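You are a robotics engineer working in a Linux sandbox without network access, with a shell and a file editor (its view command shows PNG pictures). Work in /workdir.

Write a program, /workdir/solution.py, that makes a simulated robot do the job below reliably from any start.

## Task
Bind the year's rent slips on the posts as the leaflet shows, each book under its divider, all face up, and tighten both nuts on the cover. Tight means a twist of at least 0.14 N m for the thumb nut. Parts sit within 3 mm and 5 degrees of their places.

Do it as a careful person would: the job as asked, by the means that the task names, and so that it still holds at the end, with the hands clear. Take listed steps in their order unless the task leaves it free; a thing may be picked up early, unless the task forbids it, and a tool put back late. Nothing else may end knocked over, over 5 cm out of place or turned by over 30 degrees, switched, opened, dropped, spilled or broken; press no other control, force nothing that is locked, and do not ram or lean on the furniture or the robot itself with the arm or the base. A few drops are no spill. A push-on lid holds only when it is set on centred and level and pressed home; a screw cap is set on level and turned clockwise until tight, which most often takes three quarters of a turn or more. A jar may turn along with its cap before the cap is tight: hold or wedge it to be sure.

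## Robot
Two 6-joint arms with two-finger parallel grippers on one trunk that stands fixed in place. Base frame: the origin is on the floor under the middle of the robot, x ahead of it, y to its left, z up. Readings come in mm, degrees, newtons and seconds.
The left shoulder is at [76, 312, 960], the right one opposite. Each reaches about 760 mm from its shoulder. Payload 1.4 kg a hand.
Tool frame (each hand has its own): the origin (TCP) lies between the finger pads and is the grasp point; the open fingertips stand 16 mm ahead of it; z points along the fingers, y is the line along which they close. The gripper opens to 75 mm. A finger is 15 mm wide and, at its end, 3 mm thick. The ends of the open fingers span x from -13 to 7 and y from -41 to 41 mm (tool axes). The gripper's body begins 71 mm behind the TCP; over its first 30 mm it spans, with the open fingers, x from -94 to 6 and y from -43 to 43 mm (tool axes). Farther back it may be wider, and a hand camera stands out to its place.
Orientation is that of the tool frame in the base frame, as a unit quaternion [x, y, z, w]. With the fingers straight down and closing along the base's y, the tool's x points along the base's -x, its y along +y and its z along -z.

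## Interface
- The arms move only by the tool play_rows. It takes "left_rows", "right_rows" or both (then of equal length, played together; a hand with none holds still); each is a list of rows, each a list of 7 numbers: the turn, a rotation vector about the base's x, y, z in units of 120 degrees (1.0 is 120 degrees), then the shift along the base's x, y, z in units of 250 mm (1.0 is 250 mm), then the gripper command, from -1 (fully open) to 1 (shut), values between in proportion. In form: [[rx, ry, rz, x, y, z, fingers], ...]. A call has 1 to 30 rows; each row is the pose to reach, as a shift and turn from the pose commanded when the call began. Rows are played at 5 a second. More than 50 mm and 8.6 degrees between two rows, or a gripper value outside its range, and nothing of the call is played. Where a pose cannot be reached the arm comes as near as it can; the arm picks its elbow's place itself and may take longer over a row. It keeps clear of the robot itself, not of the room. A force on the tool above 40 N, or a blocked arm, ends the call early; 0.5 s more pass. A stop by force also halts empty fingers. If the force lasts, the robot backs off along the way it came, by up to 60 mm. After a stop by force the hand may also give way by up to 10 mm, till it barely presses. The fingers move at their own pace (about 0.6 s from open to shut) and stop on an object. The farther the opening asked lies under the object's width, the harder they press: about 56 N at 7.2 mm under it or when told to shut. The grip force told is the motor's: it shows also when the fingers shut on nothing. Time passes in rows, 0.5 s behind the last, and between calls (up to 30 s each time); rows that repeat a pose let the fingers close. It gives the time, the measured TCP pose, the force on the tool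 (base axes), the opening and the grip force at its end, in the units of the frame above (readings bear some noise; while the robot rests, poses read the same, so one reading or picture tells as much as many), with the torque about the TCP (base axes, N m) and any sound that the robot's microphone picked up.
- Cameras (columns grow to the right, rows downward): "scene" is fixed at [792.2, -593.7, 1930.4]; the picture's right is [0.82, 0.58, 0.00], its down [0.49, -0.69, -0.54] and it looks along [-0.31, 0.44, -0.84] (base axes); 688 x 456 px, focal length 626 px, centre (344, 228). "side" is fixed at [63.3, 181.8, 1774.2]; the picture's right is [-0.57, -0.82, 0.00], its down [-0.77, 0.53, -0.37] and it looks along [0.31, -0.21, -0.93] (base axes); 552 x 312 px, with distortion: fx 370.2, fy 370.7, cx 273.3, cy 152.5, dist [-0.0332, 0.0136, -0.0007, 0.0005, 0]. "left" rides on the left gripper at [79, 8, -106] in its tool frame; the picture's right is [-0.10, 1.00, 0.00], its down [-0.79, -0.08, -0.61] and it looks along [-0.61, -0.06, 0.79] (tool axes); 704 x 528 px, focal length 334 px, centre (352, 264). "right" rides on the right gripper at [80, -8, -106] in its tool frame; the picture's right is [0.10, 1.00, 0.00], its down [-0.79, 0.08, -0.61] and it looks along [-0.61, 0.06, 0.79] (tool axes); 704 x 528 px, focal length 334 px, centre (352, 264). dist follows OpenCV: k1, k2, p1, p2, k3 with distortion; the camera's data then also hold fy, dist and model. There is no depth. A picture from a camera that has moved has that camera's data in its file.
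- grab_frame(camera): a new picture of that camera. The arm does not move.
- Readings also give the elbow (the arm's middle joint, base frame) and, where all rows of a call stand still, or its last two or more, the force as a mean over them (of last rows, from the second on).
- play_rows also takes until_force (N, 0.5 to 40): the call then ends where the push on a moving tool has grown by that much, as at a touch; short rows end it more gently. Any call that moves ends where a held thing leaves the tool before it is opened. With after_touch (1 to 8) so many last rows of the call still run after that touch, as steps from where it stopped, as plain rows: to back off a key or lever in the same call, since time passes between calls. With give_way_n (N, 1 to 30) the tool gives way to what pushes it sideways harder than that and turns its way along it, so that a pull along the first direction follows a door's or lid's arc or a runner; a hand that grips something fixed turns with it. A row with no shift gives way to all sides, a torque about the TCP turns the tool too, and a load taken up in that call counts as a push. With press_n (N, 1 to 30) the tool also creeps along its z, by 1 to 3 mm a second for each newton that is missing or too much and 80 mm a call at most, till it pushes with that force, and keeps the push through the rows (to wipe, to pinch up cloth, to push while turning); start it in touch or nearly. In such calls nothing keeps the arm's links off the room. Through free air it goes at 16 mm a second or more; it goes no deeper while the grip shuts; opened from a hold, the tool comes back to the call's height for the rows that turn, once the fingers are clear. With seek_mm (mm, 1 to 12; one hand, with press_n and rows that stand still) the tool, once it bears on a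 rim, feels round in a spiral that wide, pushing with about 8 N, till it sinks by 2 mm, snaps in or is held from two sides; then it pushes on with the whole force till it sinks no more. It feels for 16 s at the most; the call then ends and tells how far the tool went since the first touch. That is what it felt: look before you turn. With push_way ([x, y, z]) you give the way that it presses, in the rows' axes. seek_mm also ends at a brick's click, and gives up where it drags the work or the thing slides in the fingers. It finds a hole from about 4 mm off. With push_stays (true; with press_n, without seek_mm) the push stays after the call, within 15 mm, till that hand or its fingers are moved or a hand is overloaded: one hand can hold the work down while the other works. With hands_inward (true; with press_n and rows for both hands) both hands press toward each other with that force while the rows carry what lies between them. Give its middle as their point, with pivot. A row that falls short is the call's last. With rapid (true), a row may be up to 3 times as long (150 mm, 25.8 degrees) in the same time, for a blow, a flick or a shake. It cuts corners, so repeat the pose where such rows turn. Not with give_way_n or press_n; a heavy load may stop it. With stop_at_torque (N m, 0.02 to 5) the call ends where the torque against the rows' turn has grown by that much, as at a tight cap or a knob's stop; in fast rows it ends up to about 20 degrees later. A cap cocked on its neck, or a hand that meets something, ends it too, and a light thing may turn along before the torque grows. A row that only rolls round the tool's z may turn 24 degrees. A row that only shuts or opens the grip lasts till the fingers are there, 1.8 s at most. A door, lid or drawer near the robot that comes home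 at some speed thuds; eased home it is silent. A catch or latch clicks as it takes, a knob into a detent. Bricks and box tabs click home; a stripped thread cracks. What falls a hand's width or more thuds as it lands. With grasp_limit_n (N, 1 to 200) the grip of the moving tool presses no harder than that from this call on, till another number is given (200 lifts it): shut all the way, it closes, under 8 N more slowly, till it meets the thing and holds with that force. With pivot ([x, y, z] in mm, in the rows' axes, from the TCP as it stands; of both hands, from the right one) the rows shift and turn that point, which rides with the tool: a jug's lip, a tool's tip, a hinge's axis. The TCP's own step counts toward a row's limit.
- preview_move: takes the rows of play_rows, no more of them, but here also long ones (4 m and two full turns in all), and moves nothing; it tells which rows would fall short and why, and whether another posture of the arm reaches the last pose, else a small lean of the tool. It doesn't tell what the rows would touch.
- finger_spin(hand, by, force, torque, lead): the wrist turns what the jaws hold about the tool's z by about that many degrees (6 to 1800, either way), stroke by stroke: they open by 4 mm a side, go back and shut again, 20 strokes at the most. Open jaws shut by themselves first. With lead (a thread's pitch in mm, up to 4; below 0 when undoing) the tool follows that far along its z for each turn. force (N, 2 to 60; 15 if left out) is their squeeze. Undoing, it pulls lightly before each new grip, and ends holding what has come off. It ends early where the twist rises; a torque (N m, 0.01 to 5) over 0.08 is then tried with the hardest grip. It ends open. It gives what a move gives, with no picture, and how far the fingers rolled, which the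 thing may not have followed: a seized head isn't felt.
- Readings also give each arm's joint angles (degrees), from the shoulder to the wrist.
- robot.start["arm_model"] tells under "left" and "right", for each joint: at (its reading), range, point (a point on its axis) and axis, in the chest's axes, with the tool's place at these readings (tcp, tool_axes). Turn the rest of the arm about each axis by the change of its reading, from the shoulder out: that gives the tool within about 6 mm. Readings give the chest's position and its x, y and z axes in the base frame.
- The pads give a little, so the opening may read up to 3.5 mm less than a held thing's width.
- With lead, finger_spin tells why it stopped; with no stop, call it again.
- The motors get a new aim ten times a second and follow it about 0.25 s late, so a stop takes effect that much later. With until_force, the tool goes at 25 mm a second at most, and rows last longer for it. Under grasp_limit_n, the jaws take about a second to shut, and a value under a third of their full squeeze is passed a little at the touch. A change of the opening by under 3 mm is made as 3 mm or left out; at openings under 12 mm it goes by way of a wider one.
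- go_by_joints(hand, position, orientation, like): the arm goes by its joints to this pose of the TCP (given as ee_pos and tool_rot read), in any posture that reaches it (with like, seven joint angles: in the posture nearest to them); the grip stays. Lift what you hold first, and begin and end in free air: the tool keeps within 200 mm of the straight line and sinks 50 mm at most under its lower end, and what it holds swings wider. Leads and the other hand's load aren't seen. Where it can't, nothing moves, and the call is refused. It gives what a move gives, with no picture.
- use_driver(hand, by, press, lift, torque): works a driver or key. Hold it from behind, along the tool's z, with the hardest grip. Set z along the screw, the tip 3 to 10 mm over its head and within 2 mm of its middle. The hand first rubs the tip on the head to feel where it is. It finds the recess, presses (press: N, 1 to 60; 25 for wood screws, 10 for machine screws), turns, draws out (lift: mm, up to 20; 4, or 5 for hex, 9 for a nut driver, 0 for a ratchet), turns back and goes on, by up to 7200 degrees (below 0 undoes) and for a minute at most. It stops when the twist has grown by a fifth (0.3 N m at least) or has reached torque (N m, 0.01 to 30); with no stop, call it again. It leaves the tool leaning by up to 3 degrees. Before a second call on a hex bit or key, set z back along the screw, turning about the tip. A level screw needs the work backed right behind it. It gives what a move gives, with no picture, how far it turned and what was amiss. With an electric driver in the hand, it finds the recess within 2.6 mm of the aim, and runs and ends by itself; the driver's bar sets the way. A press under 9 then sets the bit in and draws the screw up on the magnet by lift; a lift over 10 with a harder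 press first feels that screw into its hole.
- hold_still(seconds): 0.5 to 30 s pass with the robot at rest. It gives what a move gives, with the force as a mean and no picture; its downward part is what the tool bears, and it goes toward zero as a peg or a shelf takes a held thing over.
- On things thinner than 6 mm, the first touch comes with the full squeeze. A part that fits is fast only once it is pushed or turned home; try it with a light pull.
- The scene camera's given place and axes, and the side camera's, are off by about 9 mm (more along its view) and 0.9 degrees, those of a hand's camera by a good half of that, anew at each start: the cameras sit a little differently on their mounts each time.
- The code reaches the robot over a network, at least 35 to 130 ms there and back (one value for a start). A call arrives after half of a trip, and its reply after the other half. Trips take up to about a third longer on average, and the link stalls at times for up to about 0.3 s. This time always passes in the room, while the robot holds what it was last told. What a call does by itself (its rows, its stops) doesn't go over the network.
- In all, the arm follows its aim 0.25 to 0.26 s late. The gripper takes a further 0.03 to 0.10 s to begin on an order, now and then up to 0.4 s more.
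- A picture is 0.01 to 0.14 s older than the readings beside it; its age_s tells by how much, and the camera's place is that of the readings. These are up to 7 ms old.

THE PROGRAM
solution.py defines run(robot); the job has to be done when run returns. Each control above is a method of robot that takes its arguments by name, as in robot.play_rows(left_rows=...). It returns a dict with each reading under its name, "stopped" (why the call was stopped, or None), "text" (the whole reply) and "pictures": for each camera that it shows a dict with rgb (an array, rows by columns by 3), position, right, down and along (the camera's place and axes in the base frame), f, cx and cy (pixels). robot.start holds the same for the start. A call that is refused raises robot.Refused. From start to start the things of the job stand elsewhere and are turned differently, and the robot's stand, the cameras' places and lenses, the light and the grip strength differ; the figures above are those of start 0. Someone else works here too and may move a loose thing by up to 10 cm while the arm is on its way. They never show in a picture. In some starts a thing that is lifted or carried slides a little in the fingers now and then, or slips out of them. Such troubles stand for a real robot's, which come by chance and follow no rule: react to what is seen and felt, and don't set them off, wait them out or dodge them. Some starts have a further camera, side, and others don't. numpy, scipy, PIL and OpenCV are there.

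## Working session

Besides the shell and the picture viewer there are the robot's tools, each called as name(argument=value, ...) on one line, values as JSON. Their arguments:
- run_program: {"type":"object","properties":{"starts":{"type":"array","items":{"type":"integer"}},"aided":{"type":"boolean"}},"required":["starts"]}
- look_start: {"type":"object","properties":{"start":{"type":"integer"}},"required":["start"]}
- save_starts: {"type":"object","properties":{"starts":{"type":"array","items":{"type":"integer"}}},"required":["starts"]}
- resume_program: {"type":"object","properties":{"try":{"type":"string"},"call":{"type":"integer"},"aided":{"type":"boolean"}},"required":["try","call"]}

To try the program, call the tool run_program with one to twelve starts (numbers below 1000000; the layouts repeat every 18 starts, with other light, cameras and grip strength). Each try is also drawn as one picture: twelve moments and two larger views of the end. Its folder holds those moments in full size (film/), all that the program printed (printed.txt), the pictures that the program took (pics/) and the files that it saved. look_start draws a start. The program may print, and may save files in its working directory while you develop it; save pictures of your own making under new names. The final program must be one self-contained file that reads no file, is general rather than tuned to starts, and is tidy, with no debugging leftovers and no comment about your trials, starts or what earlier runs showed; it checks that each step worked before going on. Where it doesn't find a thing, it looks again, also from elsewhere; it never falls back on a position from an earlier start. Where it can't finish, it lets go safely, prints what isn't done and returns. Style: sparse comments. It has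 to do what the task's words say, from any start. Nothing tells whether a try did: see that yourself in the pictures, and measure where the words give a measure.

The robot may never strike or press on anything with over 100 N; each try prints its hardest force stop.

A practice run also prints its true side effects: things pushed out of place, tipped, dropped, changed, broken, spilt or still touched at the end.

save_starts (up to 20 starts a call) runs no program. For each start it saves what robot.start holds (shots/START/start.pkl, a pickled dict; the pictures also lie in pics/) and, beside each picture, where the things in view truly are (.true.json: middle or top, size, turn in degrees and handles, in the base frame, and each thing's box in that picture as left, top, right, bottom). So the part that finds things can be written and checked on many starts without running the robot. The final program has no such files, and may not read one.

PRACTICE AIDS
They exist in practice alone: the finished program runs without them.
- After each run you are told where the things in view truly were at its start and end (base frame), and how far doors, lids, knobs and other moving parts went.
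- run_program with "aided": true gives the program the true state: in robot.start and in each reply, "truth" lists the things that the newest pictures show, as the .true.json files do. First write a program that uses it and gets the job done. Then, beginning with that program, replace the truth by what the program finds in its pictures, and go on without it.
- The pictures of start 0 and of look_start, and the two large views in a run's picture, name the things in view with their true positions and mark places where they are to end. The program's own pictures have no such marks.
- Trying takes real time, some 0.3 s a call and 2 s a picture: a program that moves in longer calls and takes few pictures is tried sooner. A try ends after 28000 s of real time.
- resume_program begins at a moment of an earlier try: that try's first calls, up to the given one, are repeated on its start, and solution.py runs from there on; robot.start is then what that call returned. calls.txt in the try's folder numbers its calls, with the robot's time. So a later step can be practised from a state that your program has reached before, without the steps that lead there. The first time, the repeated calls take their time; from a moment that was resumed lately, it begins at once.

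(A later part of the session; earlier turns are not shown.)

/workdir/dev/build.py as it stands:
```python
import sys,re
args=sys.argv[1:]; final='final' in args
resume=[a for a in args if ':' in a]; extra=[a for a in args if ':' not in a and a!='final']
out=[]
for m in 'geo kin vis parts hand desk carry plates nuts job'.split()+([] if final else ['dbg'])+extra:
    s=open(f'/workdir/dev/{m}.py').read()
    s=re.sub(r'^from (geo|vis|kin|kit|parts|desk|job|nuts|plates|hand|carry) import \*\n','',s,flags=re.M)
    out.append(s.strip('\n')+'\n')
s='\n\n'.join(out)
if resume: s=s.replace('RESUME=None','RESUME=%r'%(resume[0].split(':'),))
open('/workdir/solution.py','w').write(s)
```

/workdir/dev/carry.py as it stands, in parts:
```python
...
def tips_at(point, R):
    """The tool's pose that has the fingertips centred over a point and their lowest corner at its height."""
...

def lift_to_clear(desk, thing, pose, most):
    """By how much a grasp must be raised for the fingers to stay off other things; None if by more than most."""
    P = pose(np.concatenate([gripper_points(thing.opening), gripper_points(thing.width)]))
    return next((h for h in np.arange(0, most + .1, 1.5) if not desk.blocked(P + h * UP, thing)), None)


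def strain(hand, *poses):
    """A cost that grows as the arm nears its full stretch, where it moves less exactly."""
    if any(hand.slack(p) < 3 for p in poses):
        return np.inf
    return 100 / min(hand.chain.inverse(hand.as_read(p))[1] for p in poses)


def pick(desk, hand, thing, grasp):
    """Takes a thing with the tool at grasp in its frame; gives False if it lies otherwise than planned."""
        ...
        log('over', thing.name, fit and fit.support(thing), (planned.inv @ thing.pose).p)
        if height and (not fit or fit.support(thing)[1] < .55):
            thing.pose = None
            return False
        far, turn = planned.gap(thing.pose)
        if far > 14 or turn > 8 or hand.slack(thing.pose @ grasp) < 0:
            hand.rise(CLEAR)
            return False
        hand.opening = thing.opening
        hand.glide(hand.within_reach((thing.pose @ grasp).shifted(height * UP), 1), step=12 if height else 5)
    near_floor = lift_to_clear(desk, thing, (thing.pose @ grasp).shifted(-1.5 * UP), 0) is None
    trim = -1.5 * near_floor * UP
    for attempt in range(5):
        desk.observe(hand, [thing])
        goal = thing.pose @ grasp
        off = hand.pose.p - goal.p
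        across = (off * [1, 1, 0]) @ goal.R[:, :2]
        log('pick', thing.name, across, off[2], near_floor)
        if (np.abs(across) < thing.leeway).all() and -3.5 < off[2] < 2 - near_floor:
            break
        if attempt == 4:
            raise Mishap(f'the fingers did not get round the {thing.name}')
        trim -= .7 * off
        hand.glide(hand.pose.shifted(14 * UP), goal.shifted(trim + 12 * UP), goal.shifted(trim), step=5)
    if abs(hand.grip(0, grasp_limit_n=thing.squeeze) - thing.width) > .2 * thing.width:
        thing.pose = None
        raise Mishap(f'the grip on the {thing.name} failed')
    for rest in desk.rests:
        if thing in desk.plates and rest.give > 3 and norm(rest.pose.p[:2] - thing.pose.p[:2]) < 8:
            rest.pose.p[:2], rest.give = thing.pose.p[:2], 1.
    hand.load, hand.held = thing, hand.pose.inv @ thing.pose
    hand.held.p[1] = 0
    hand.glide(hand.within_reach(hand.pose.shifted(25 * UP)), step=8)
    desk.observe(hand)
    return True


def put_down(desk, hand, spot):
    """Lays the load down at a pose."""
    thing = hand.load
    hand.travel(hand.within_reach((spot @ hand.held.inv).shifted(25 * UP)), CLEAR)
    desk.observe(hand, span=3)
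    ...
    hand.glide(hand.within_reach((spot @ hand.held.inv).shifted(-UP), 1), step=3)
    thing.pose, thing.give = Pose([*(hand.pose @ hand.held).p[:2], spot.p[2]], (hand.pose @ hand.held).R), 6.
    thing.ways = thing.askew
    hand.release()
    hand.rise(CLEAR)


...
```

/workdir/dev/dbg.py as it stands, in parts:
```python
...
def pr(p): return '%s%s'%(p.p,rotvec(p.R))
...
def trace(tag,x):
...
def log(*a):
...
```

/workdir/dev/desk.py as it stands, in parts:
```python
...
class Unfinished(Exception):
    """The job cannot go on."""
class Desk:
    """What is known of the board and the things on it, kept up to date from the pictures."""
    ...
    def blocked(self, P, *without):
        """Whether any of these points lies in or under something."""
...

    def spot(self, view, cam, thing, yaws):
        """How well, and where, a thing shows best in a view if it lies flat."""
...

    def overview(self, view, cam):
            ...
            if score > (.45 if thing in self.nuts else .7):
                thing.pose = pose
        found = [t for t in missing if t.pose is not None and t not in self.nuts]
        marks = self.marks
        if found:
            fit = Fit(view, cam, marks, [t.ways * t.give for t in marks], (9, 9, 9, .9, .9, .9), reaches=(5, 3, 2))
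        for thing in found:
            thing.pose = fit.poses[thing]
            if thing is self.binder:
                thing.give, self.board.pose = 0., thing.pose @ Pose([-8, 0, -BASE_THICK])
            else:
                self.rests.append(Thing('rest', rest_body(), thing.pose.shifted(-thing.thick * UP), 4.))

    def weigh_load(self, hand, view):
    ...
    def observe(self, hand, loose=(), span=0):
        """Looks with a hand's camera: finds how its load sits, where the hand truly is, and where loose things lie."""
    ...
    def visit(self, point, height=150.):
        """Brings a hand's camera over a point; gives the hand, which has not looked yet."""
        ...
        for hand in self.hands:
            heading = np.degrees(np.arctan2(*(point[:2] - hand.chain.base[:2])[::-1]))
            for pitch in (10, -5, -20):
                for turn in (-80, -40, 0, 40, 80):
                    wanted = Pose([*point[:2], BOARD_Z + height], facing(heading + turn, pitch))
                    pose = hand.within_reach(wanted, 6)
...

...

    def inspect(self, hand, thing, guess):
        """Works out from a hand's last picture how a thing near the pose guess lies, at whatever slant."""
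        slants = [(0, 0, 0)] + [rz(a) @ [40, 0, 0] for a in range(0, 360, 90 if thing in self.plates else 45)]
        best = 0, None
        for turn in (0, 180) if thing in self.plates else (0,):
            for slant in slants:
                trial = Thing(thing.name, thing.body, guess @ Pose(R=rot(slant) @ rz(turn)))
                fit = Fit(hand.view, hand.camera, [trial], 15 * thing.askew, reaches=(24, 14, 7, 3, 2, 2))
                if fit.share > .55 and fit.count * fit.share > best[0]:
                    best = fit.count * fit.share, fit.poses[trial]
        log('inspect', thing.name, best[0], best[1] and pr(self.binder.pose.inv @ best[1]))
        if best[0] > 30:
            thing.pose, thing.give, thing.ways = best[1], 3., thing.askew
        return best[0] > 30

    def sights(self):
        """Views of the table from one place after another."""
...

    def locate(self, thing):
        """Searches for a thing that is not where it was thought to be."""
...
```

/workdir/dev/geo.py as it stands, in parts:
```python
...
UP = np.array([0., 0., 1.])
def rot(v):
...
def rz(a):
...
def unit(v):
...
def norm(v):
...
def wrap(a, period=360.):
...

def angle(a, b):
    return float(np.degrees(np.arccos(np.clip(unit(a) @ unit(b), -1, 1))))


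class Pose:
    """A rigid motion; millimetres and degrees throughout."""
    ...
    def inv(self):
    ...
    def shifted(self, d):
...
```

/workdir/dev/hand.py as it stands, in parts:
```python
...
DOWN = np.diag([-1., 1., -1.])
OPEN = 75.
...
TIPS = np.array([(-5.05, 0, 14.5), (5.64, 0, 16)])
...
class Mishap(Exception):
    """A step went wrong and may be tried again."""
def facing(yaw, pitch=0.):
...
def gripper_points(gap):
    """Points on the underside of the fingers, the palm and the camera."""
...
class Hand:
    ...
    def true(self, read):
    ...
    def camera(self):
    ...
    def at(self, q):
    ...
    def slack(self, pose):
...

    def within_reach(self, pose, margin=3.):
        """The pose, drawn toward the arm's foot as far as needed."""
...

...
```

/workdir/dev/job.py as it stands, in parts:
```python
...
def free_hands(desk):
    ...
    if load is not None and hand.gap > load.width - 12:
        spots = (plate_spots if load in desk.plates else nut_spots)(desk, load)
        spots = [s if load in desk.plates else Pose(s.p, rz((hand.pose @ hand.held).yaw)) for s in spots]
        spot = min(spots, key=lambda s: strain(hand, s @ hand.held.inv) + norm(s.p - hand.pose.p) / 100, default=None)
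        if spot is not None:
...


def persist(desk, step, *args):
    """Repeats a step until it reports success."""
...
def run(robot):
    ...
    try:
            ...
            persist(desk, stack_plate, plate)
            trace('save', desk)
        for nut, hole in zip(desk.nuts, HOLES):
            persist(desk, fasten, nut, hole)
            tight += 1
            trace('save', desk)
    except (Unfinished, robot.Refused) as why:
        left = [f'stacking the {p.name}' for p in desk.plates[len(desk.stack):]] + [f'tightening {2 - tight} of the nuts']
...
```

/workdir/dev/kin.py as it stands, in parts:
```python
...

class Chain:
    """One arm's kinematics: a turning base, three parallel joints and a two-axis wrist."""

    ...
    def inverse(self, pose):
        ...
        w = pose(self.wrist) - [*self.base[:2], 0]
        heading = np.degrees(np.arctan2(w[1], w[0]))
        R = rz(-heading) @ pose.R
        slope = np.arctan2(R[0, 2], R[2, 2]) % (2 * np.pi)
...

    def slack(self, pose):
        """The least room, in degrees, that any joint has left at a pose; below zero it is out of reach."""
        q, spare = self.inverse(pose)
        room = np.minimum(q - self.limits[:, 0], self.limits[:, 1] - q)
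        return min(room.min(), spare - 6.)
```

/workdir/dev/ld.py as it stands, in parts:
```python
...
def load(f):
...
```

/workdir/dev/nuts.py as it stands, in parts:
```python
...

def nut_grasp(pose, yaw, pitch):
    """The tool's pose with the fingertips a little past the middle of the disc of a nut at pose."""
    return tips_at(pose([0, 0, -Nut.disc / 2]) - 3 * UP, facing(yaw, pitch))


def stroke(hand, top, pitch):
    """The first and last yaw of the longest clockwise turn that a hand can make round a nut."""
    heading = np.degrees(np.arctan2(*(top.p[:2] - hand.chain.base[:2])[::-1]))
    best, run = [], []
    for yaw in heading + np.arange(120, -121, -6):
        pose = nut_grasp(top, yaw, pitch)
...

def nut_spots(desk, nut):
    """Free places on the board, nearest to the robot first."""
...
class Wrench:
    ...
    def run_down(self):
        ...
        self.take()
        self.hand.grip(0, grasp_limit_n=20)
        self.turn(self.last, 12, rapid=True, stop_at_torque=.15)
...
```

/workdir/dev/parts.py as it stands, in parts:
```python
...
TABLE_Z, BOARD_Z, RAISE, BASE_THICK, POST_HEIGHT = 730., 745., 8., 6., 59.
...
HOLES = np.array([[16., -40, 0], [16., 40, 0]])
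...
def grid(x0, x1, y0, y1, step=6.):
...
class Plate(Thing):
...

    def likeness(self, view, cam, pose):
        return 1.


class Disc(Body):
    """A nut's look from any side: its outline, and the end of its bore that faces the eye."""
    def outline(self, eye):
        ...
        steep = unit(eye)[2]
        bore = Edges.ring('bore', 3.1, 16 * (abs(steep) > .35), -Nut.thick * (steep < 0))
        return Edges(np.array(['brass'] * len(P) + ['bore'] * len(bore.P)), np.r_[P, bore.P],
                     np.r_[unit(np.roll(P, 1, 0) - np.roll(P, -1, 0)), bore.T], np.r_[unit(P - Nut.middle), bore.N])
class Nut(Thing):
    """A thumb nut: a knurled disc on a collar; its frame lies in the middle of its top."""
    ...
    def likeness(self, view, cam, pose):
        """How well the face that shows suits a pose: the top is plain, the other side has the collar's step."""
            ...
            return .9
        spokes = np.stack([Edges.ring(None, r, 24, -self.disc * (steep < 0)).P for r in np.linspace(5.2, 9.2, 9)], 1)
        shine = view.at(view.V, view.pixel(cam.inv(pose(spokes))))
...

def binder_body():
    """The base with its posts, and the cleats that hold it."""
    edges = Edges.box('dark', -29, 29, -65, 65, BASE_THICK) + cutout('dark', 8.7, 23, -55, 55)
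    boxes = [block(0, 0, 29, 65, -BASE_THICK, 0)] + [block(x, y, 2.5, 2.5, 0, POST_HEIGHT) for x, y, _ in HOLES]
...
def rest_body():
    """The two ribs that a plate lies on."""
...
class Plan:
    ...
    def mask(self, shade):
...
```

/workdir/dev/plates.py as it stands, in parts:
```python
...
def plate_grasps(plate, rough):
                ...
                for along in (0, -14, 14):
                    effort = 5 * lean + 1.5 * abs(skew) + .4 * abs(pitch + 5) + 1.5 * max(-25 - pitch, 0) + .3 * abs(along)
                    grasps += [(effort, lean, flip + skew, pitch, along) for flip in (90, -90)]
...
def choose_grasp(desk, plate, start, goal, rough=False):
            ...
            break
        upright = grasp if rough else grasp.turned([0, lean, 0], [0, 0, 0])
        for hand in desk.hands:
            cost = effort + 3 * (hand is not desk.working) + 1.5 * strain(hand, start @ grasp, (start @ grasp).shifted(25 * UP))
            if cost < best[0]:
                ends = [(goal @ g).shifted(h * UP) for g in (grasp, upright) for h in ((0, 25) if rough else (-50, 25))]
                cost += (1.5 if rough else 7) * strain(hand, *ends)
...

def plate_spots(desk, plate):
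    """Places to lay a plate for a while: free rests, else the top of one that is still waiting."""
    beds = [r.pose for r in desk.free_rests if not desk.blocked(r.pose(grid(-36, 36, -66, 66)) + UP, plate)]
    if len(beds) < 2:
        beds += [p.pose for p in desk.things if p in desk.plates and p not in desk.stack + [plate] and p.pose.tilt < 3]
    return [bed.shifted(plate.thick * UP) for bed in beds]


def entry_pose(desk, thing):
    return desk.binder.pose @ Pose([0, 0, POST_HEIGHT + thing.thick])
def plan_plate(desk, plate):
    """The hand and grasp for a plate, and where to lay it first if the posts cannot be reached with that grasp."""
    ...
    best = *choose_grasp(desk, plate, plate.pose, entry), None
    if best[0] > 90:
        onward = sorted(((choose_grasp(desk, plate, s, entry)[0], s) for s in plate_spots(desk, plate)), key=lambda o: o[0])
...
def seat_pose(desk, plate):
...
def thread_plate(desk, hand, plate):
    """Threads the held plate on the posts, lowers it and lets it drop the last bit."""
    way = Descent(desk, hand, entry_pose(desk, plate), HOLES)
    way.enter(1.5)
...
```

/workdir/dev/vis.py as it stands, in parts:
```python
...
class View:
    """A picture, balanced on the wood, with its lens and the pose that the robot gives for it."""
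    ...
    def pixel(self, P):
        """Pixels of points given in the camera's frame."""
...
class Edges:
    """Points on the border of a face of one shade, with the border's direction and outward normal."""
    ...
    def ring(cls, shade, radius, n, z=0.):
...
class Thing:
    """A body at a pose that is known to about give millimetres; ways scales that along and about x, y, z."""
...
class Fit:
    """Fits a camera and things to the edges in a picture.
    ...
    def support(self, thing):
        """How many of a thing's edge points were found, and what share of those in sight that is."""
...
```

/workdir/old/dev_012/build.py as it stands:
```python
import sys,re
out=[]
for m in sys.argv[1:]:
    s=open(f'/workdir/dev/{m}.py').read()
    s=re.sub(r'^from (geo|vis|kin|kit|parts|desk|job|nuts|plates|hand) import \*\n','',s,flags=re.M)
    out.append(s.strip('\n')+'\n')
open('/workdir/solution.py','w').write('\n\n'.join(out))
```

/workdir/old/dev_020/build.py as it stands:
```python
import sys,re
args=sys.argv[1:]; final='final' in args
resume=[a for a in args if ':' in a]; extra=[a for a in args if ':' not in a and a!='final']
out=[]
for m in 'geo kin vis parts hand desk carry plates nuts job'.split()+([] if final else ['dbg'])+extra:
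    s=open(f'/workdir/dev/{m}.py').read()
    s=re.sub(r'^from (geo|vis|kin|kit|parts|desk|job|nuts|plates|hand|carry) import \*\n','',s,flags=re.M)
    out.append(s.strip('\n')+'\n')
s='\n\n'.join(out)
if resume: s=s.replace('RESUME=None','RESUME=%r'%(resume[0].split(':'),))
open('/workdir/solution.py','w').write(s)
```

```bash
cd /workdir/dev; cat > ed.py <<'E'
def sub(f,a,b):
    s=open(f).read(); assert s.count(a)==1,(f,a,s.count(a)); open(f,'w').write(s.replace(a,b))
def between(f,a,b,new):
    s=open(f).read(); assert s.count(a)==1,(f,a,s.count(a)); i=s.index(a); j=s.index(b,i) if b else len(s); open(f,'w').write(s[:i]+new+s[j:])
E
python3 - <<'E'
from ed import *
between('parts.py',"        spokes = np.stack(","\n\ndef binder_body",'''        spokes = np.stack([Edges.ring(None, r, 24, -self.disc * (steep < 0)).P for r in np.linspace(5.4, 9, 9)], 1)
        shine = view.at(view.img, view.pixel(cam.inv(pose(spokes))))[..., :2].mean(2)
        stepped = np.clip((np.median(np.ptp(shine, axis=1) / (shine.mean(1) + 20)) - .06) / .08, 0, 1)
        return 1 - .6 * (stepped if steep > 0 else 1 - stepped)
''')
sub('parts.py','''        bore = Edges.ring('bore', 3.1, 16 * (abs(steep) > .35), -Nut.thick * (steep < 0))
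''','''        radius, z = (3.1, 0) if steep > 0 else (3.6, -Nut.thick)
        bore = Edges.ring('bore', radius, 16 * (abs(steep) > .35), z)
''')
sub('parts.py','''    def likeness(self, view, cam, pose):
        return 1.
''','''    def likeness(self, view, cam, pose):
        """How well the holes suit a pose, against the one turned halfway round."""
        holes, across = (view.at(view.mask(self.shade), view.pixel(cam.inv(pose(P)))).mean() for P in (HOLES, -HOLES))
        return 1 + .1 * (across - holes) * (self.kind == 'divider')
''')
sub('geo.py','''def angle(a, b):''','''def bearing(v):
    return float(np.degrees(np.arctan2(v[1], v[0])))


def angle(a, b):''')
sub('kin.py','''class Chain:''','''BAR_FRONT, BAR_TOP = 165., 872.
BULK = np.array([(x, y * side, z) for x, y, z in ((100, 22, -110), (-94, 45, -71), (6, 45, -166)) for side in (-1, 1)])


class Chain:''')
sub('kin.py','''        heading = np.degrees(np.arctan2(w[1], w[0]))
''','''        heading = bearing(w)
''')
sub('kin.py','''        """The least room, in degrees, that any joint has left at a pose; below zero it is out of reach."""''',
'''        """The least room left at a pose, in any joint or to the robot's crossbar; below zero it is out of reach."""''')
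sub('kin.py','''        return min(room.min(), spare - 6.)''','''        x, _, z = pose(BULK).T
        return min(room.min(), spare - 6., np.maximum(x - BAR_FRONT, z - BAR_TOP).min())''')
sub('hand.py','''    def within_reach(self''','''    def heading(self, point):
        return bearing(point[:2] - self.chain.base[:2])

    def within_reach(self''')
sub('desk.py','''            heading = np.degrees(np.arctan2(*(point[:2] - hand.chain.base[:2])[::-1]))
''','')
sub('desk.py','facing(heading + turn, pitch)','facing(hand.heading(point) + turn, pitch)')
sub('desk.py','''                thing.pose = pose
        found''','''                thing.pose = pose
            if self.binder.pose is None:
                return
            self.board.pose = self.binder.pose @ Pose([-8, 0, -BASE_THICK])
        found''')
sub('desk.py','''            thing.pose = fit.poses[thing]
            if thing is self.binder:
                thing.give, self.board.pose = 0., thing.pose @ Pose([-8, 0, -BASE_THICK])
            else:
                self.rests.append(Thing('rest', rest_body(), thing.pose.shifted(-thing.thick * UP), 4.))
''','''            thing.pose = fit.poses[thing]
            if thing is self.binder:
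                thing.give, self.board.pose = 0., thing.pose @ Pose([-8, 0, -BASE_THICK])
            else:
                self.rests.append(Thing('rest', rest_body(), thing.pose.shifted(-thing.thick * UP), 4.))
''')
between('desk.py','    def inspect(self','    def sights','''    def inspect(self, hand, thing, guess):
        """Works out from a hand's last picture how a thing near the pose guess lies, at whatever slant."""
        view, cam, best = hand.view, hand.camera, (0, None)
        for turn in thing.attitudes:
            trial = Thing(thing.name, thing.body, guess @ Pose().turned(turn, thing.middle))
            fit = Fit(view, cam, [trial], 15 * thing.askew, reaches=(24, 14, 7, 3, 2, 2))
            score = fit.count * fit.share * thing.likeness(view, cam, fit.poses[trial])
            if fit.share > .55 and score > best[0]:
                best = score, fit.poses[trial]
        log('inspect', thing.name, best[0], best[1] and pr(self.binder.pose.inv @ best[1]), best[1] and best[1].tilt)
        if best[0] > 28:
            thing.pose, thing.give, thing.ways = best[1], 3., thing.askew
        return best[0] > 28

''')
between('desk.py','    def locate(self',None,'''    def guesses(self, thing, last):
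        if last is not None:
            yield last
        for view, cam in self.sights():
            score, guess = self.spot(view, cam, thing)
            log('locate', thing.name, score, guess.p)
            if score > .35:
                yield guess

    def locate(self, thing):
        """Finds from close by how a thing lies, where it was last seen or wherever else it shows."""
        last, thing.pose = thing.pose, None
        for guess in self.guesses(thing, last):
            for _ in range(2):
                point = guess.p
                hand = self.visit(point, 110)
                if hand is None or not self.observe(hand, span=6):
                    break
                score, guess = self.spot(hand.view, hand.camera, thing)
                if score < .3:
                    break
                if norm(guess.p - point) < 50 and self.inspect(hand, thing, guess):
                    return
        raise Unfinished(f'the {thing.name} was not found')
''')
sub('desk.py','def spot(self, view, cam, thing, yaws):','def spot(self, view, cam, thing, yaws=range(-180, 180, 10)):')

# carry
between('carry.py','def lift_to_clear','def strain','''def opening_for(thing, grasp):
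    """The fingers open wider where they close across a plate at a slant."""
    return OPEN if isinstance(thing, Plate) and abs(grasp.R[1, 1]) > .1 else thing.opening


def squared(thing, grasp):
    """A grasp as it is once the fingers have turned the thing square to their pads."""
    across = grasp.R[:, 1]
    square = unit(across * ([1, 0, 0] if isinstance(thing, Plate) else [1, 1, 0]))
    axis = np.cross(across, square)
    turned = grasp.turned(angle(across, square) * axis / max(norm(axis), 1e-9), grasp(TIPS.mean(0)))
    return turned.shifted(-square * (turned.p @ square))


def lift_to_clear(desk, thing, pose, most):
    """By how much a grasp must be raised for the fingers to stay off other things; None if by more than most."""
    P = pose(np.concatenate([gripper_points(gap) for gap in (thing.opening + 4, thing.width)]))
    return next((h for h in np.arange(0, most + .1, 1.5) if not desk.blocked(P + h * UP, thing)), None)


''')
sub('carry.py','''        hand.opening = thing.opening
        hand.glide''','''        hand.opening = opening_for(thing, grasp)
        hand.glide''')
sub('carry.py','''        desk.observe(hand, [thing])
        goal = thing.pose @ grasp
''','''        fit = desk.observe(hand, [thing])
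        if fit and fit.support(thing)[1] < .45:
            thing.pose = None
            raise Mishap(f'the {thing.name} moved under the fingers')
        goal = thing.pose @ grasp
''')
sub('carry.py',"log('pick', thing.name, across, off[2], near_floor)","log('pick', thing.name, across, off[2], near_floor, fit and fit.support(thing))")
sub('carry.py','''    hand.load, hand.held = thing, hand.pose.inv @ thing.pose
    hand.held.p[1] = 0
''','''    hand.load, hand.held = thing, squared(thing, thing.pose.inv @ hand.pose).inv
''')
sub('carry.py','''    thing.pose, thing.give = Pose([*(hand.pose @ hand.held).p[:2], spot.p[2]], (hand.pose @ hand.held).R), 6.
    thing.ways = thing.askew
''','''    thing.pose, thing.give, thing.ways = hand.pose @ hand.held, 6., thing.askew
    thing.pose.p[2] = spot.p[2]
''')

# plates
sub('plates.py','1.5 * max(-25 - pitch, 0) + .3 * abs(along)','2.5 * max(-20 - pitch, 0) + .3 * abs(along)')
sub('plates.py','''        upright = grasp if rough else grasp.turned([0, lean, 0], [0, 0, 0])
''','''        holds = [squared(plate, grasp)] + [grasp] * (not rough)
''')
sub('plates.py','for g in (grasp, upright) for h','for g in holds for h')
between('plates.py','def plate_spots','def entry_pose','''def plate_spots(desk, plate):
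    """Places to lay a plate for a while: free rests and, for a book, the bare board beside the binder."""
    beds = [r.pose for r in desk.free_rests]
    if plate.kind == 'book' and len(beds) < 3:
        beds += [desk.binder.pose @ Pose([-8, y, -BASE_THICK], rz(turn)) for y in (-120, 120) for turn in (90, -90)]
    return [bed.shifted(plate.thick * UP) for bed in beds if not desk.blocked(bed(grid(-34, 34, -66, 66)) + UP, plate)]


''')
sub('plates.py','if best[0] > 90:','if best[0] > 50:')

# nuts
between('nuts.py','def nut_grasp','def stroke','''def nut_grasp(pose, yaw, pitch):
    """The tool's pose with the fingertips a little past the middle of the disc of a nut at pose."""
    return tips_at(pose(Nut.middle) - (3 if pose.tilt < 20 else 6) * UP, facing(yaw, pitch))


''')
sub('nuts.py','''    heading = np.degrees(np.arctan2(*(top.p[:2] - hand.chain.base[:2])[::-1]))
    best, run = [], []
    for yaw in heading + np.arange''','''    best, run = [], []
    for yaw in hand.heading(top.p) + np.arange''')
between('nuts.py','def nut_spots','    way = Descent','''def resting(nut, point, R):
    """The pose of a nut that is turned by R and touches a level surface, its middle over a point of it."""
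    return Pose(point - np.r_[(R @ nut.middle)[:2], (nut.corners @ R[2]).min()], R)


def find_nut(desk, nut):
    """Looks at a nut from close by, and takes its distance from the surface that it lies on."""
    desk.locate(nut)
    eye, middle, R = desk.working.camera.p, nut.pose(nut.middle), nut.pose.R
    if abs(R[2, 2]) > .95:
        R = np.eye(3) if R[2, 2] > 0 else DOWN
    floor = BOARD_Z if (np.abs(desk.board.pose.inv(middle)[:2]) < [160, 330]).all() else TABLE_Z
    height = resting(nut, floor * UP, R)(nut.middle)[2]
    if middle[2] < height + 5:
        middle = eye + (middle - eye) * (height - eye[2]) / (middle[2] - eye[2])
    nut.pose, nut.ways = Pose(middle - R @ nut.middle, R), nut.level


def nut_spots(desk, nut):
    """Free points on the half of the board that is nearer to the robot."""
    spots = desk.board.pose([(x, y, 0) for x in (-108, -54, 0) for y in (157, -157, 79, -79, 235, -235)])
    return [s for s in spots if not desk.blocked(s + grid(-24, 24, -24, 24) + UP, nut)]


def nut_takes(desk, nut, hand, pitch):
    """The costs, yaws and poses of the tool with which a hand can take a nut at a pitch."""
    axis = nut.pose.R[:, 2]
    for yaw in range(-180, 180, 10) if abs(axis[2]) > .95 else bearing(axis) + np.array([0, 180, -15, 15, 165, 195]):
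        pose = nut_grasp(nut.pose, yaw, pitch)
        cost = 1.5 * strain(hand, pose, pose.shifted(25 * UP)) + 40 * abs(axis @ pose.R[:, 1])
        lift = lift_to_clear(desk, nut, pose, 3 * (nut.pose.tilt > 20)) if cost < np.inf else None
        if lift is not None:
            pose = pose.shifted(lift * UP)
            tight = sum(lift_to_clear(desk, nut, pose.shifted([x, y, 0]), 0) is None for x in (-4, 4) for y in (-4, 4))
            yield cost + 6 * tight, yaw, pose


def plan_nut(desk, nut, entry):
    """The cost, hand and grasp that take an upright nut to a post, and the nut's pose there."""
    best = np.inf, None, None, None
    for hand in desk.hands:
        for pitch in sorted(range(-40, 11, 5), key=lambda p: abs(p + 12)):
            end, end_yaw = min((7 * strain(hand, pose, pose.shifted(25 * UP)) + abs(turn) / 13, hand.heading(entry.p) + turn)
                               for turn in range(-90, 91, 15) for pose in [nut_grasp(entry, hand.heading(entry.p) + turn, pitch)])
            effort = end + .6 * abs(pitch + 12) + 1.5 * max(-25 - pitch, 0) + 5 * (hand is not desk.working)
            for cost, yaw, pose in nut_takes(desk, nut, hand, pitch) if effort < best[0] else ():
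                cost += effort + abs(wrap(yaw - end_yaw)) / 30
                if cost < best[0]:
                    best = cost, hand, nut.pose.inv @ pose, Pose(entry.p, rz(end_yaw - yaw) @ nut.pose.R)
    return best


def tumble_cost(tilt):
    """A nut that is let go at a tilt falls upright, or comes to stand on its rim, or stays on its head."""
    return .3 * tilt if tilt < 50 else 100 + 3 * abs(tilt - 90) if tilt < 106 else 220 + .3 * (180 - tilt)


def nut_drop(desk, nut, hand, pitch):
    """The cost, the point and the tool's orientation with which a hand best lets a nut go at a pitch."""
    options = []
    for spot in nut_spots(desk, nut):
        for yaw in range(-120, 121, 30) if norm(spot - nut.pose.p) > 30 else ():
            pose = tips_at(spot + 3 * UP, facing(yaw, pitch))
            cost = 3 * strain(hand, pose, pose.shifted(25 * UP)) + abs(yaw) / 10 + norm(spot - desk.binder.pose.p) / 20
            options.append((cost, spot, pose))
    for cost, spot, pose in sorted(options, key=lambda o: o[0]):
        if cost < np.inf and lift_to_clear(desk, nut, pose.shifted(-2 * UP), 0) is not None:
            return cost, spot, pose.R
    return np.inf, None, None


def shift_nut(desk, nut):
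    """Moves a nut to a handy place, and on the way tips it as far toward upright as the wrist allows."""
    best, pitches = (np.inf,), range(-42, 39, 8)
    for hand in desk.hands:
        takes = [(cost + .1 * abs(pitch + 10), pose) for pitch in pitches for cost, _, pose in nut_takes(desk, nut, hand, pitch)]
        for pitch in pitches if takes else ():
            tool = facing(0, pitch)
            cost, pose = min(((cost + tumble_cost(angle(tool @ pose.R.T @ nut.pose.R[:, 2], UP)), pose)
                              for cost, pose in takes), key=lambda t: t[0])
            if cost < best[0]:
                drop, spot, R = nut_drop(desk, nut, hand, pitch)
                best = min(best, (cost + drop + .1 * abs(pitch + 10), hand, pose, spot, R), key=lambda b: b[0])
    if best[0] == np.inf:
        raise Unfinished('a nut is out of reach')
    _, hand, pose, spot, R = best
    log('shift', best[0], hand.name, pr(pose), spot, angle(R @ pose.R.T @ nut.pose.R[:, 2], UP))
    if pick(desk, hand, nut, nut.pose.inv @ pose):
        goal = resting(nut, spot, R @ hand.held.R)
        put_down(desk, hand, goal.shifted((lift_to_clear(desk, nut, goal @ hand.held.inv, 6) or 0) * UP))


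def set_nut(desk, nut, hole):
    """One attempt to get a nut on a post, or a step nearer to it."""
    find_nut(desk, nut)
    entry = entry_pose(desk, nut) @ Pose(hole)
    cost, hand, grasp, goal = plan_nut(desk, nut, entry) if nut.pose.tilt < 1 else [np.inf] * 4
    if cost > 100:
        shift_nut(desk, nut)
        return False
    log('nut', cost, hand.name, pr(grasp))
    if not pick(desk, hand, nut, grasp):
        return False
''')
sub('nuts.py','grasp_limit_n=20','grasp_limit_n=26')
between('job.py','        spots = (plate_spots','        spot = min','''        if load in desk.plates:
            spots = plate_spots(desk, load)
        else:
            spots = [resting(load, s, (hand.pose @ hand.held).R) for s in nut_spots(desk, load)]
''')
sub('job.py','''            tight += 1
            trace('save', desk)
''','''            trace('save', desk)
        for nut, hole in zip(desk.nuts, HOLES):
            persist(desk, fasten, nut, hole)
            tight += 1
''')
E
cd ..; python3 dev/build.py; cd dev; python3 t25.py | cut -c1-140 | head -8; sed -n '/def overview/,/def weigh/p' desk.py
```

```text
5 [251.3 -67.1 736. ]
014   60 n=65 sh=0.93 lk=1.00 tilt=171 az=-120 c=[250. -67. 735.] |   33 n=47 sh=0.70 lk=1.00 tilt=120 az=-112 c=[249. -71. 720.] 0.2s
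016   62 n=66 sh=0.94 lk=1.00 tilt=169 az= -12 c=[253. -67. 726.] |   43 n=55 sh=0.77 lk=1.00 tilt=150 az= 148 c=[250. -67. 739.] 0.2s
018    0 n=0 sh=0.00 lk=1.00 tilt=  0 az=   0 c=[254. -70. 740.] |    0 n=0 sh=0.00 lk=0.40 tilt=180 az= -90 c=[254. -70. 740.] 0.2s
020    0 n=0 sh=0.00 lk=1.00 tilt=  0 az=   0 c=[254. -70. 740.] |    0 n=0 sh=0.00 lk=0.40 tilt=180 az= -90 c=[254. -70. 740.] 0.2s
023   40 n=53 sh=0.76 lk=1.00 tilt=176 az=   9 c=[251. -66. 733.] |   20 n=37 sh=0.55 lk=1.00 tilt=105 az=   7 c=[253. -67. 733.] 0.2s
025   64 n=67 sh=0.96 lk=1.00 tilt=177 az=  39 c=[251. -66. 732.] |   30 n=46 sh=0.66 lk=1.00 tilt=144 az=  48 c=[250. -66. 742.] 0.2s
8 [ 325.9   11.6  739. ]
    def overview(self, view, cam):
        """Adds the things that are still missing and show well in a view."""
        missing = [t for t in (self.binder, *self.plates, *self.nuts) if t.pose is None]
        for thing in missing:
            score, pose = self.spot(view, cam, thing, range(-8, 9, 4))
            log(thing.name, score, pose.p)
            if score > (.45 if thing in self.nuts else .7):
                thing.pose = pose
            if self.binder.pose is None:
                return
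            self.board.pose = self.binder.pose @ Pose([-8, 0, -BASE_THICK])
        found = [t for t in missing if t.pose is not None and t not in self.nuts]
        marks = self.marks
        if found:
            fit = Fit(view, cam, marks, [t.ways * t.give for t in marks], (9, 9, 9, .9, .9, .9), reaches=(5, 3, 2))
        for thing in found:
            thing.pose = fit.poses[thing]
            if thing is self.binder:
                thing.give, self.board.pose = 0., thing.pose @ Pose([-8, 0, -BASE_THICK])
            else:
                self.rests.append(Thing('rest', rest_body(), thing.pose.shifted(-thing.thick * UP), 4.))

    def weigh_load(self, hand, view):
```

```bash
cd /workdir/dev; cat > t27.py <<'E'
from ld import *
import time
class R: pass
def mk(s):
    r=R(); r.start=pickle.load(open(f'/workdir/shots/{s}/start.pkl','rb'))
    d=Desk(r); T=json.load(open(f'/workdir/shots/{s}/pics/000_scene.true.json')); T=T['things'] if isinstance(T,dict) else T
    v=View(r.start['pictures']['scene'])
    cen={0:(437,40),1:(537,40),3:(487,-110),4:(487,-10),5:(437,-60),7:(437,-110),8:(487,-60),9:(437,-160),14:(487,40),17:(437,40)}[s]
    d.binder.pose=Pose([*cen,751]); d.board.pose=d.binder.pose@Pose([-8,0,-6])
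    for p,xy in zip(d.plates,[(108,235),(-108,-235),(-108,79),(108,-235),(-108,-79),(0,235),(0,-235),(-108,235),(112,70)]):
        p.pose=d.board.pose@Pose([*xy,8+p.thick]); d.rests.append(Thing('rest',rest_body(),p.pose.shifted(-p.thick*UP),4.))
    for n,t in zip(d.nuts,[t for t in T if 'nut' in t['name']]):
        Rn=rot([0,-t['tilt'],0]); n.pose=Pose(np.array(t['centre'])+Rn@[0,0,6],Rn)
    return d
S.log=lambda *a:print('  ',*['%.1f'%x if isinstance(x,float) else x for x in a])
def stack(d,p): p.pose=seat_pose(d,p); d.stack.append(p)
if __name__=='__main__':
  def fpick(desk,hand,thing,grasp): hand.held=squared(thing,grasp).inv; desk.working=hand; return True
  def fput(desk,hand,spot):
    n=desk.nuts[0]; t=spot.tilt; ax=spot.R[:,2]; h=unit(np.cross(UP,ax)+1e-9); new=0 if t<60 else 90 if t<114 else 180
    Rn=rot(h*(new-t))@spot.R; n.pose=resting(n,np.r_[spot(n.middle)[:2],745],Rn); print('   put',spot.p,t,'slack',hand.slack(spot@hand.held.inv),'low',spot(n.corners)[:,2].min())
  S.pick=fpick; S.put_down=fput
  for s in (5,8,17):
    d=mk(s); [stack(d,p) for p in d.plates]; n=d.nuts[0]; print(s,n.pose.p,n.pose.tilt)
    for k in range(5):
        t=time.time()
        if n.pose.tilt<1:
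            c=plan_nut(d,n,entry_pose(d,n)@Pose(HOLES[0])); print('  direct',c[0],c[1].name,'%.1fs'%(time.time()-t)); break
        shift_nut(d,n); print('   %.1fs'%(time.time()-t))
E
python3 t27.py; cat > t28.py <<'E'
from t27 import *
S.log=lambda *a:0
for s in (1,3,4,5,7,8,9,14,0):
    d=mk(s); out=[]; t=time.time()
    for p in d.plates:
        for k in range(3):
            h,g,spot=plan_plate(d,p); d.working=h
            pitch=np.degrees(np.arcsin(g.R[2,0])); skew=np.degrees(np.arcsin(g.R[1,1])); lean=np.degrees(np.arcsin(g.R[2,1]))
            out.append('%s%d'%(h.name[0],round(pitch))+('s%d'%round(skew) if abs(skew)>2 else '')+('l%d'%round(abs(lean)) if abs(lean)>1 else '')+('>(%d,%d)'%tuple(spot.p[:2]-d.board.pose.p[:2]) if spot else ' '))
            if spot is None: break
            p.pose=spot
        stack(d,p)
    print(s,''.join(out),'%.0fs'%(time.time()-t))
E
python3 t28.py
```

```text
5 [242. -62. 730.] 180.0
   shift 161.2 right [240.33 -52.52 746.04][115.43 -96.86  39.75] [ 375. -217.  745.] 100.0
   put [ 379.43 -217.    755.47] 100.0 slack 20.677816995012194 low 745.0
   1.2s
   shift 25.4 right [ 382.88 -217.    764.74][  -0. -150.   -0.] [ 321. -139.  745.] 26.0
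   put [ 322.97 -139.    758.83] 25.999999999999996 slack 6.876418715397847 low 745.0
   0.5s
  direct 9.912581416750768 right 0.9s
8 [ 305.06   20.    743.53] 40.999999999999986
   shift 13.7 right [ 300.14   20.    749.21][-173.87   -0.    -46.59] [ 371. -139.  745.] 1.0
   put [ 371.08 -139.    757.13] 0.9999999999999002 slack 62.24962628160759 low 745.0
   0.8s
  direct 15.061858122332447 right 1.2s
17 [254.21 -97.   743.61] 52.99999999999999
   shift 27.5 right [259.69 -97.   753.23][  -0. -174.   -0.] [321. -39. 745.] 21.0
   put [319.6  -38.19 758.85] 20.999999999999982 slack 23.510284151696624 low 745.0
   0.4s
  direct 16.234473160938453 right 1.5s
1 l-23s20l8>(0,120)l-30 l-35 l20 r-36s20l3>(-108,79)l20 l-10>(-108,79)l20 l20 r-20>(-108,79)l20 l20 l21s-15l6>(-108,79)l20  8s
3 l-10l9>(0,120)r-20 r-5 r-15 r-5l3 r-5 l-5>(-108,79)r-15 r-5 r-20 r20s-5l3>(-108,-79)r-5  6s
4 l-20l3 r20 r-20 r15l3 r20 l-20 r20 l-20 l-20l9>(-108,-79)r20  4s
5 l-20 r-5 r-10 r-10 r10 l-20 r-10 r-20 r20  0s
7 l-15>(0,120)r-5 r-5 r-5 r-5 r-5 r-20 r-5 r-15 r15  0s
8 l-5l6>(0,120)r-20 r5 r-20 r5l3 r5 l-20>(-108,-79)r5 r5 r-20 r20l9>(-108,-79)r5  6s
9 l-20>(0,120)r-5 r-5 r-5 r-5 r-5 r-20 r-5 r-5 r0  1s
14 l10l3 l-25 l10 r-20l3>(-108,79)l10 l-20 l10 r-25 l10 l20l3  3s
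0 l-15 l-20 l-15 r-20 l-15 l-15 r-20 l-15 l20  0s
```

```bash
cd /workdir; python3 dev/build.py
```

```text
(no output)
```

run_program(starts=[5,8,17])

```text
start 5: the program ran to its end; ended at 914 s after 580 calls; force stops 5, the hardest at 44 N; side effects: none; picture: runs/021_start5/film.png
truly, at the start (base frame, mm): yellow slip book middle [537.0, 175.0, 757.0], turned -88.0 degrees; yellow divider middle [321.0, -300.0, 754.0], turned -91.0 degrees; green slip book middle [321.0, 19.0, 757.0], turned -92.0 degrees; green divider middle [537.0, -300.0, 754.0], turned -88.0 degrees; blue slip book middle [321.0, -139.0, 757.0], turned -89.0 degrees; blue divider middle [429.0, 170.0, 754.0], turned -92.0 degrees; red slip book middle [429.0, -295.0, 757.0], turned -91.0 degrees; red divider middle [321.0, 170.0, 754.0], turned -89.0 degrees; binder cover middle [541.0, 10.0, 755.0], turned -90.0 degrees; thumb nut middle [242.0, -62.0, 736.0], turned -90.0 degrees; thumb nut middle [455.0, -156.0, 751.0], turned -86.0 degrees; post binder middle [437.0, -60.0, 777.0], turned -90.0 degrees; binder work board middle [429.0, -60.0, 741.0], turned -90.0 degrees
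truly, at the end (base frame, mm): yellow slip book middle [437.0, -60.0, 755.0], turned -91.0 degrees; yellow divider middle [436.0, -66.0, 760.0], turned -90.0 degrees; green slip book middle [437.0, -60.0, 766.0], turned -90.0 degrees; green divider middle [437.0, -65.0, 771.0], turned -90.0 degrees; blue slip book middle [437.0, -60.0, 777.0], turned -90.0 degrees; blue divider middle [437.0, -65.0, 782.0], turned -91.0 degrees; red slip book middle [437.0, -60.0, 788.0], turned -91.0 degrees; red divider middle [437.0, -65.0, 793.0], turned -90.0 degrees; binder cover middle [437.0, -60.0, 797.0], turned -91.0 degrees; thumb nut middle [242.0, -62.0, 736.0], turned -90.0 degrees; thumb nut middle [453.0, -101.0, 806.0], turned -151.0 degrees; binder work board middle [429.0, -60.0, 741.0], turned -90.0 degrees; post binder middle [437.0, -60.0, 777.0], turned -90.0 degrees
Trying again: the fingers did not get round the nut.
Trying again: the fingers did not get round the nut.
Trying again: the fingers did not get round the nut.
Trying again: the fingers did not get round the nut.
Trying again: the fingers did not get round the nut.
Trying again: the fingers did not get round the nut.
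Stopped: a step kept failing. Not done: tightening 2 of the nuts.

start 8: the program ran to its end; ended at 861 s after 549 calls; force stops 0; side effects: none; picture: runs/021_start8/film.png
truly, at the start (base frame, mm): yellow slip book middle [587.0, 175.0, 757.0], turned -88.0 degrees; yellow divider middle [371.0, -300.0, 754.0], turned -91.0 degrees; green slip book middle [371.0, 19.0, 757.0], turned -92.0 degrees; green divider middle [587.0, -300.0, 754.0], turned -88.0 degrees; blue slip book middle [371.0, -139.0, 757.0], turned -89.0 degrees; blue divider middle [479.0, 170.0, 754.0], turned -92.0 degrees; red slip book middle [479.0, -295.0, 757.0], turned -91.0 degrees; red divider middle [371.0, 170.0, 754.0], turned -89.0 degrees; binder cover middle [591.0, 10.0, 755.0], turned -90.0 degrees; thumb nut middle [309.0, 20.0, 739.0], turned -29.0 degrees; thumb nut middle [435.0, -193.0, 751.0], turned -53.0 degrees; post binder middle [487.0, -60.0, 777.0], turned -90.0 degrees; binder work board middle [479.0, -60.0, 741.0], turned -90.0 degrees
truly, at the end (base frame, mm): yellow slip book middle [487.0, -61.0, 755.0], turned -90.0 degrees; yellow divider middle [487.0, -66.0, 760.0], turned -91.0 degrees; green slip book middle [487.0, -61.0, 766.0], turned -91.0 degrees; green divider middle [487.0, -65.0, 771.0], turned -91.0 degrees; blue slip book middle [487.0, -60.0, 777.0], turned -91.0 degrees; blue divider middle [487.0, -66.0, 782.0], turned -91.0 degrees; red slip book middle [487.0, -60.0, 788.0], turned -90.0 degrees; red divider middle [487.0, -65.0, 793.0], turned -91.0 degrees; binder cover middle [487.0, -60.0, 797.0], turned -91.0 degrees; thumb nut middle [309.0, 20.0, 739.0], turned -28.0 degrees; thumb nut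 middle [503.0, -100.0, 806.0], turned -68.0 degrees
Trying again: the fingers did not get round the nut.
Trying again: the fingers did not get round the nut.
Trying again: the fingers did not get round the nut.
Trying again: the nut moved under the fingers.
Trying again: the fingers did not get round the nut.
Stopped: a step kept failing. Not done: tightening 2 of the nuts.

start 17: the program ran to its end; ended at 486 s after 326 calls; force stops 0; side effects: none; picture: runs/021_start17/film.png
truly, at the start (base frame, mm): yellow slip book middle [537.0, 275.0, 757.0], turned -88.0 degrees; yellow divider middle [321.0, -200.0, 754.0], turned -91.0 degrees; green slip book middle [321.0, 119.0, 757.0], turned -92.0 degrees; green divider middle [537.0, -200.0, 754.0], turned -88.0 degrees; blue slip book middle [321.0, -39.0, 757.0], turned -89.0 degrees; blue divider middle [429.0, 270.0, 754.0], turned -92.0 degrees; red slip book middle [429.0, -195.0, 757.0], turned -91.0 degrees; red divider middle [321.0, 270.0, 754.0], turned -89.0 degrees; binder cover middle [541.0, 110.0, 755.0], turned -90.0 degrees; thumb nut middle [259.0, -97.0, 740.0], turned -154.0 degrees; thumb nut middle [541.0, -97.0, 751.0], turned -56.0 degrees; post binder middle [437.0, 40.0, 777.0], turned -90.0 degrees; binder work board middle [429.0, 40.0, 741.0], turned -90.0 degrees
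truly, at the end (base frame, mm): yellow slip book middle [436.0, 41.0, 755.0], turned -90.0 degrees; yellow divider middle [437.0, 35.0, 760.0], turned -90.0 degrees; green slip book middle [437.0, 41.0, 766.0], turned -91.0 degrees; green divider middle [436.0, 35.0, 771.0], turned -90.0 degrees; blue slip book middle [436.0, 40.0, 776.0], turned -90.0 degrees; blue divider middle [436.0, 36.0, 782.0], turned -90.0 degrees; red slip book middle [436.0, 40.0, 787.0], turned -90.0 degrees; red divider middle [436.0, 35.0, 793.0], turned -90.0 degrees; binder cover middle [437.0, 40.0, 797.0], turned -90.0 degrees; thumb nut middle [259.0, -97.0, 740.0], turned -154.0 degrees; thumb nut middle [541.0, -97.0, 751.0], turned -56.0 degrees
Stopped: the nut was not found. Not done: tightening 2 of the nuts.
```

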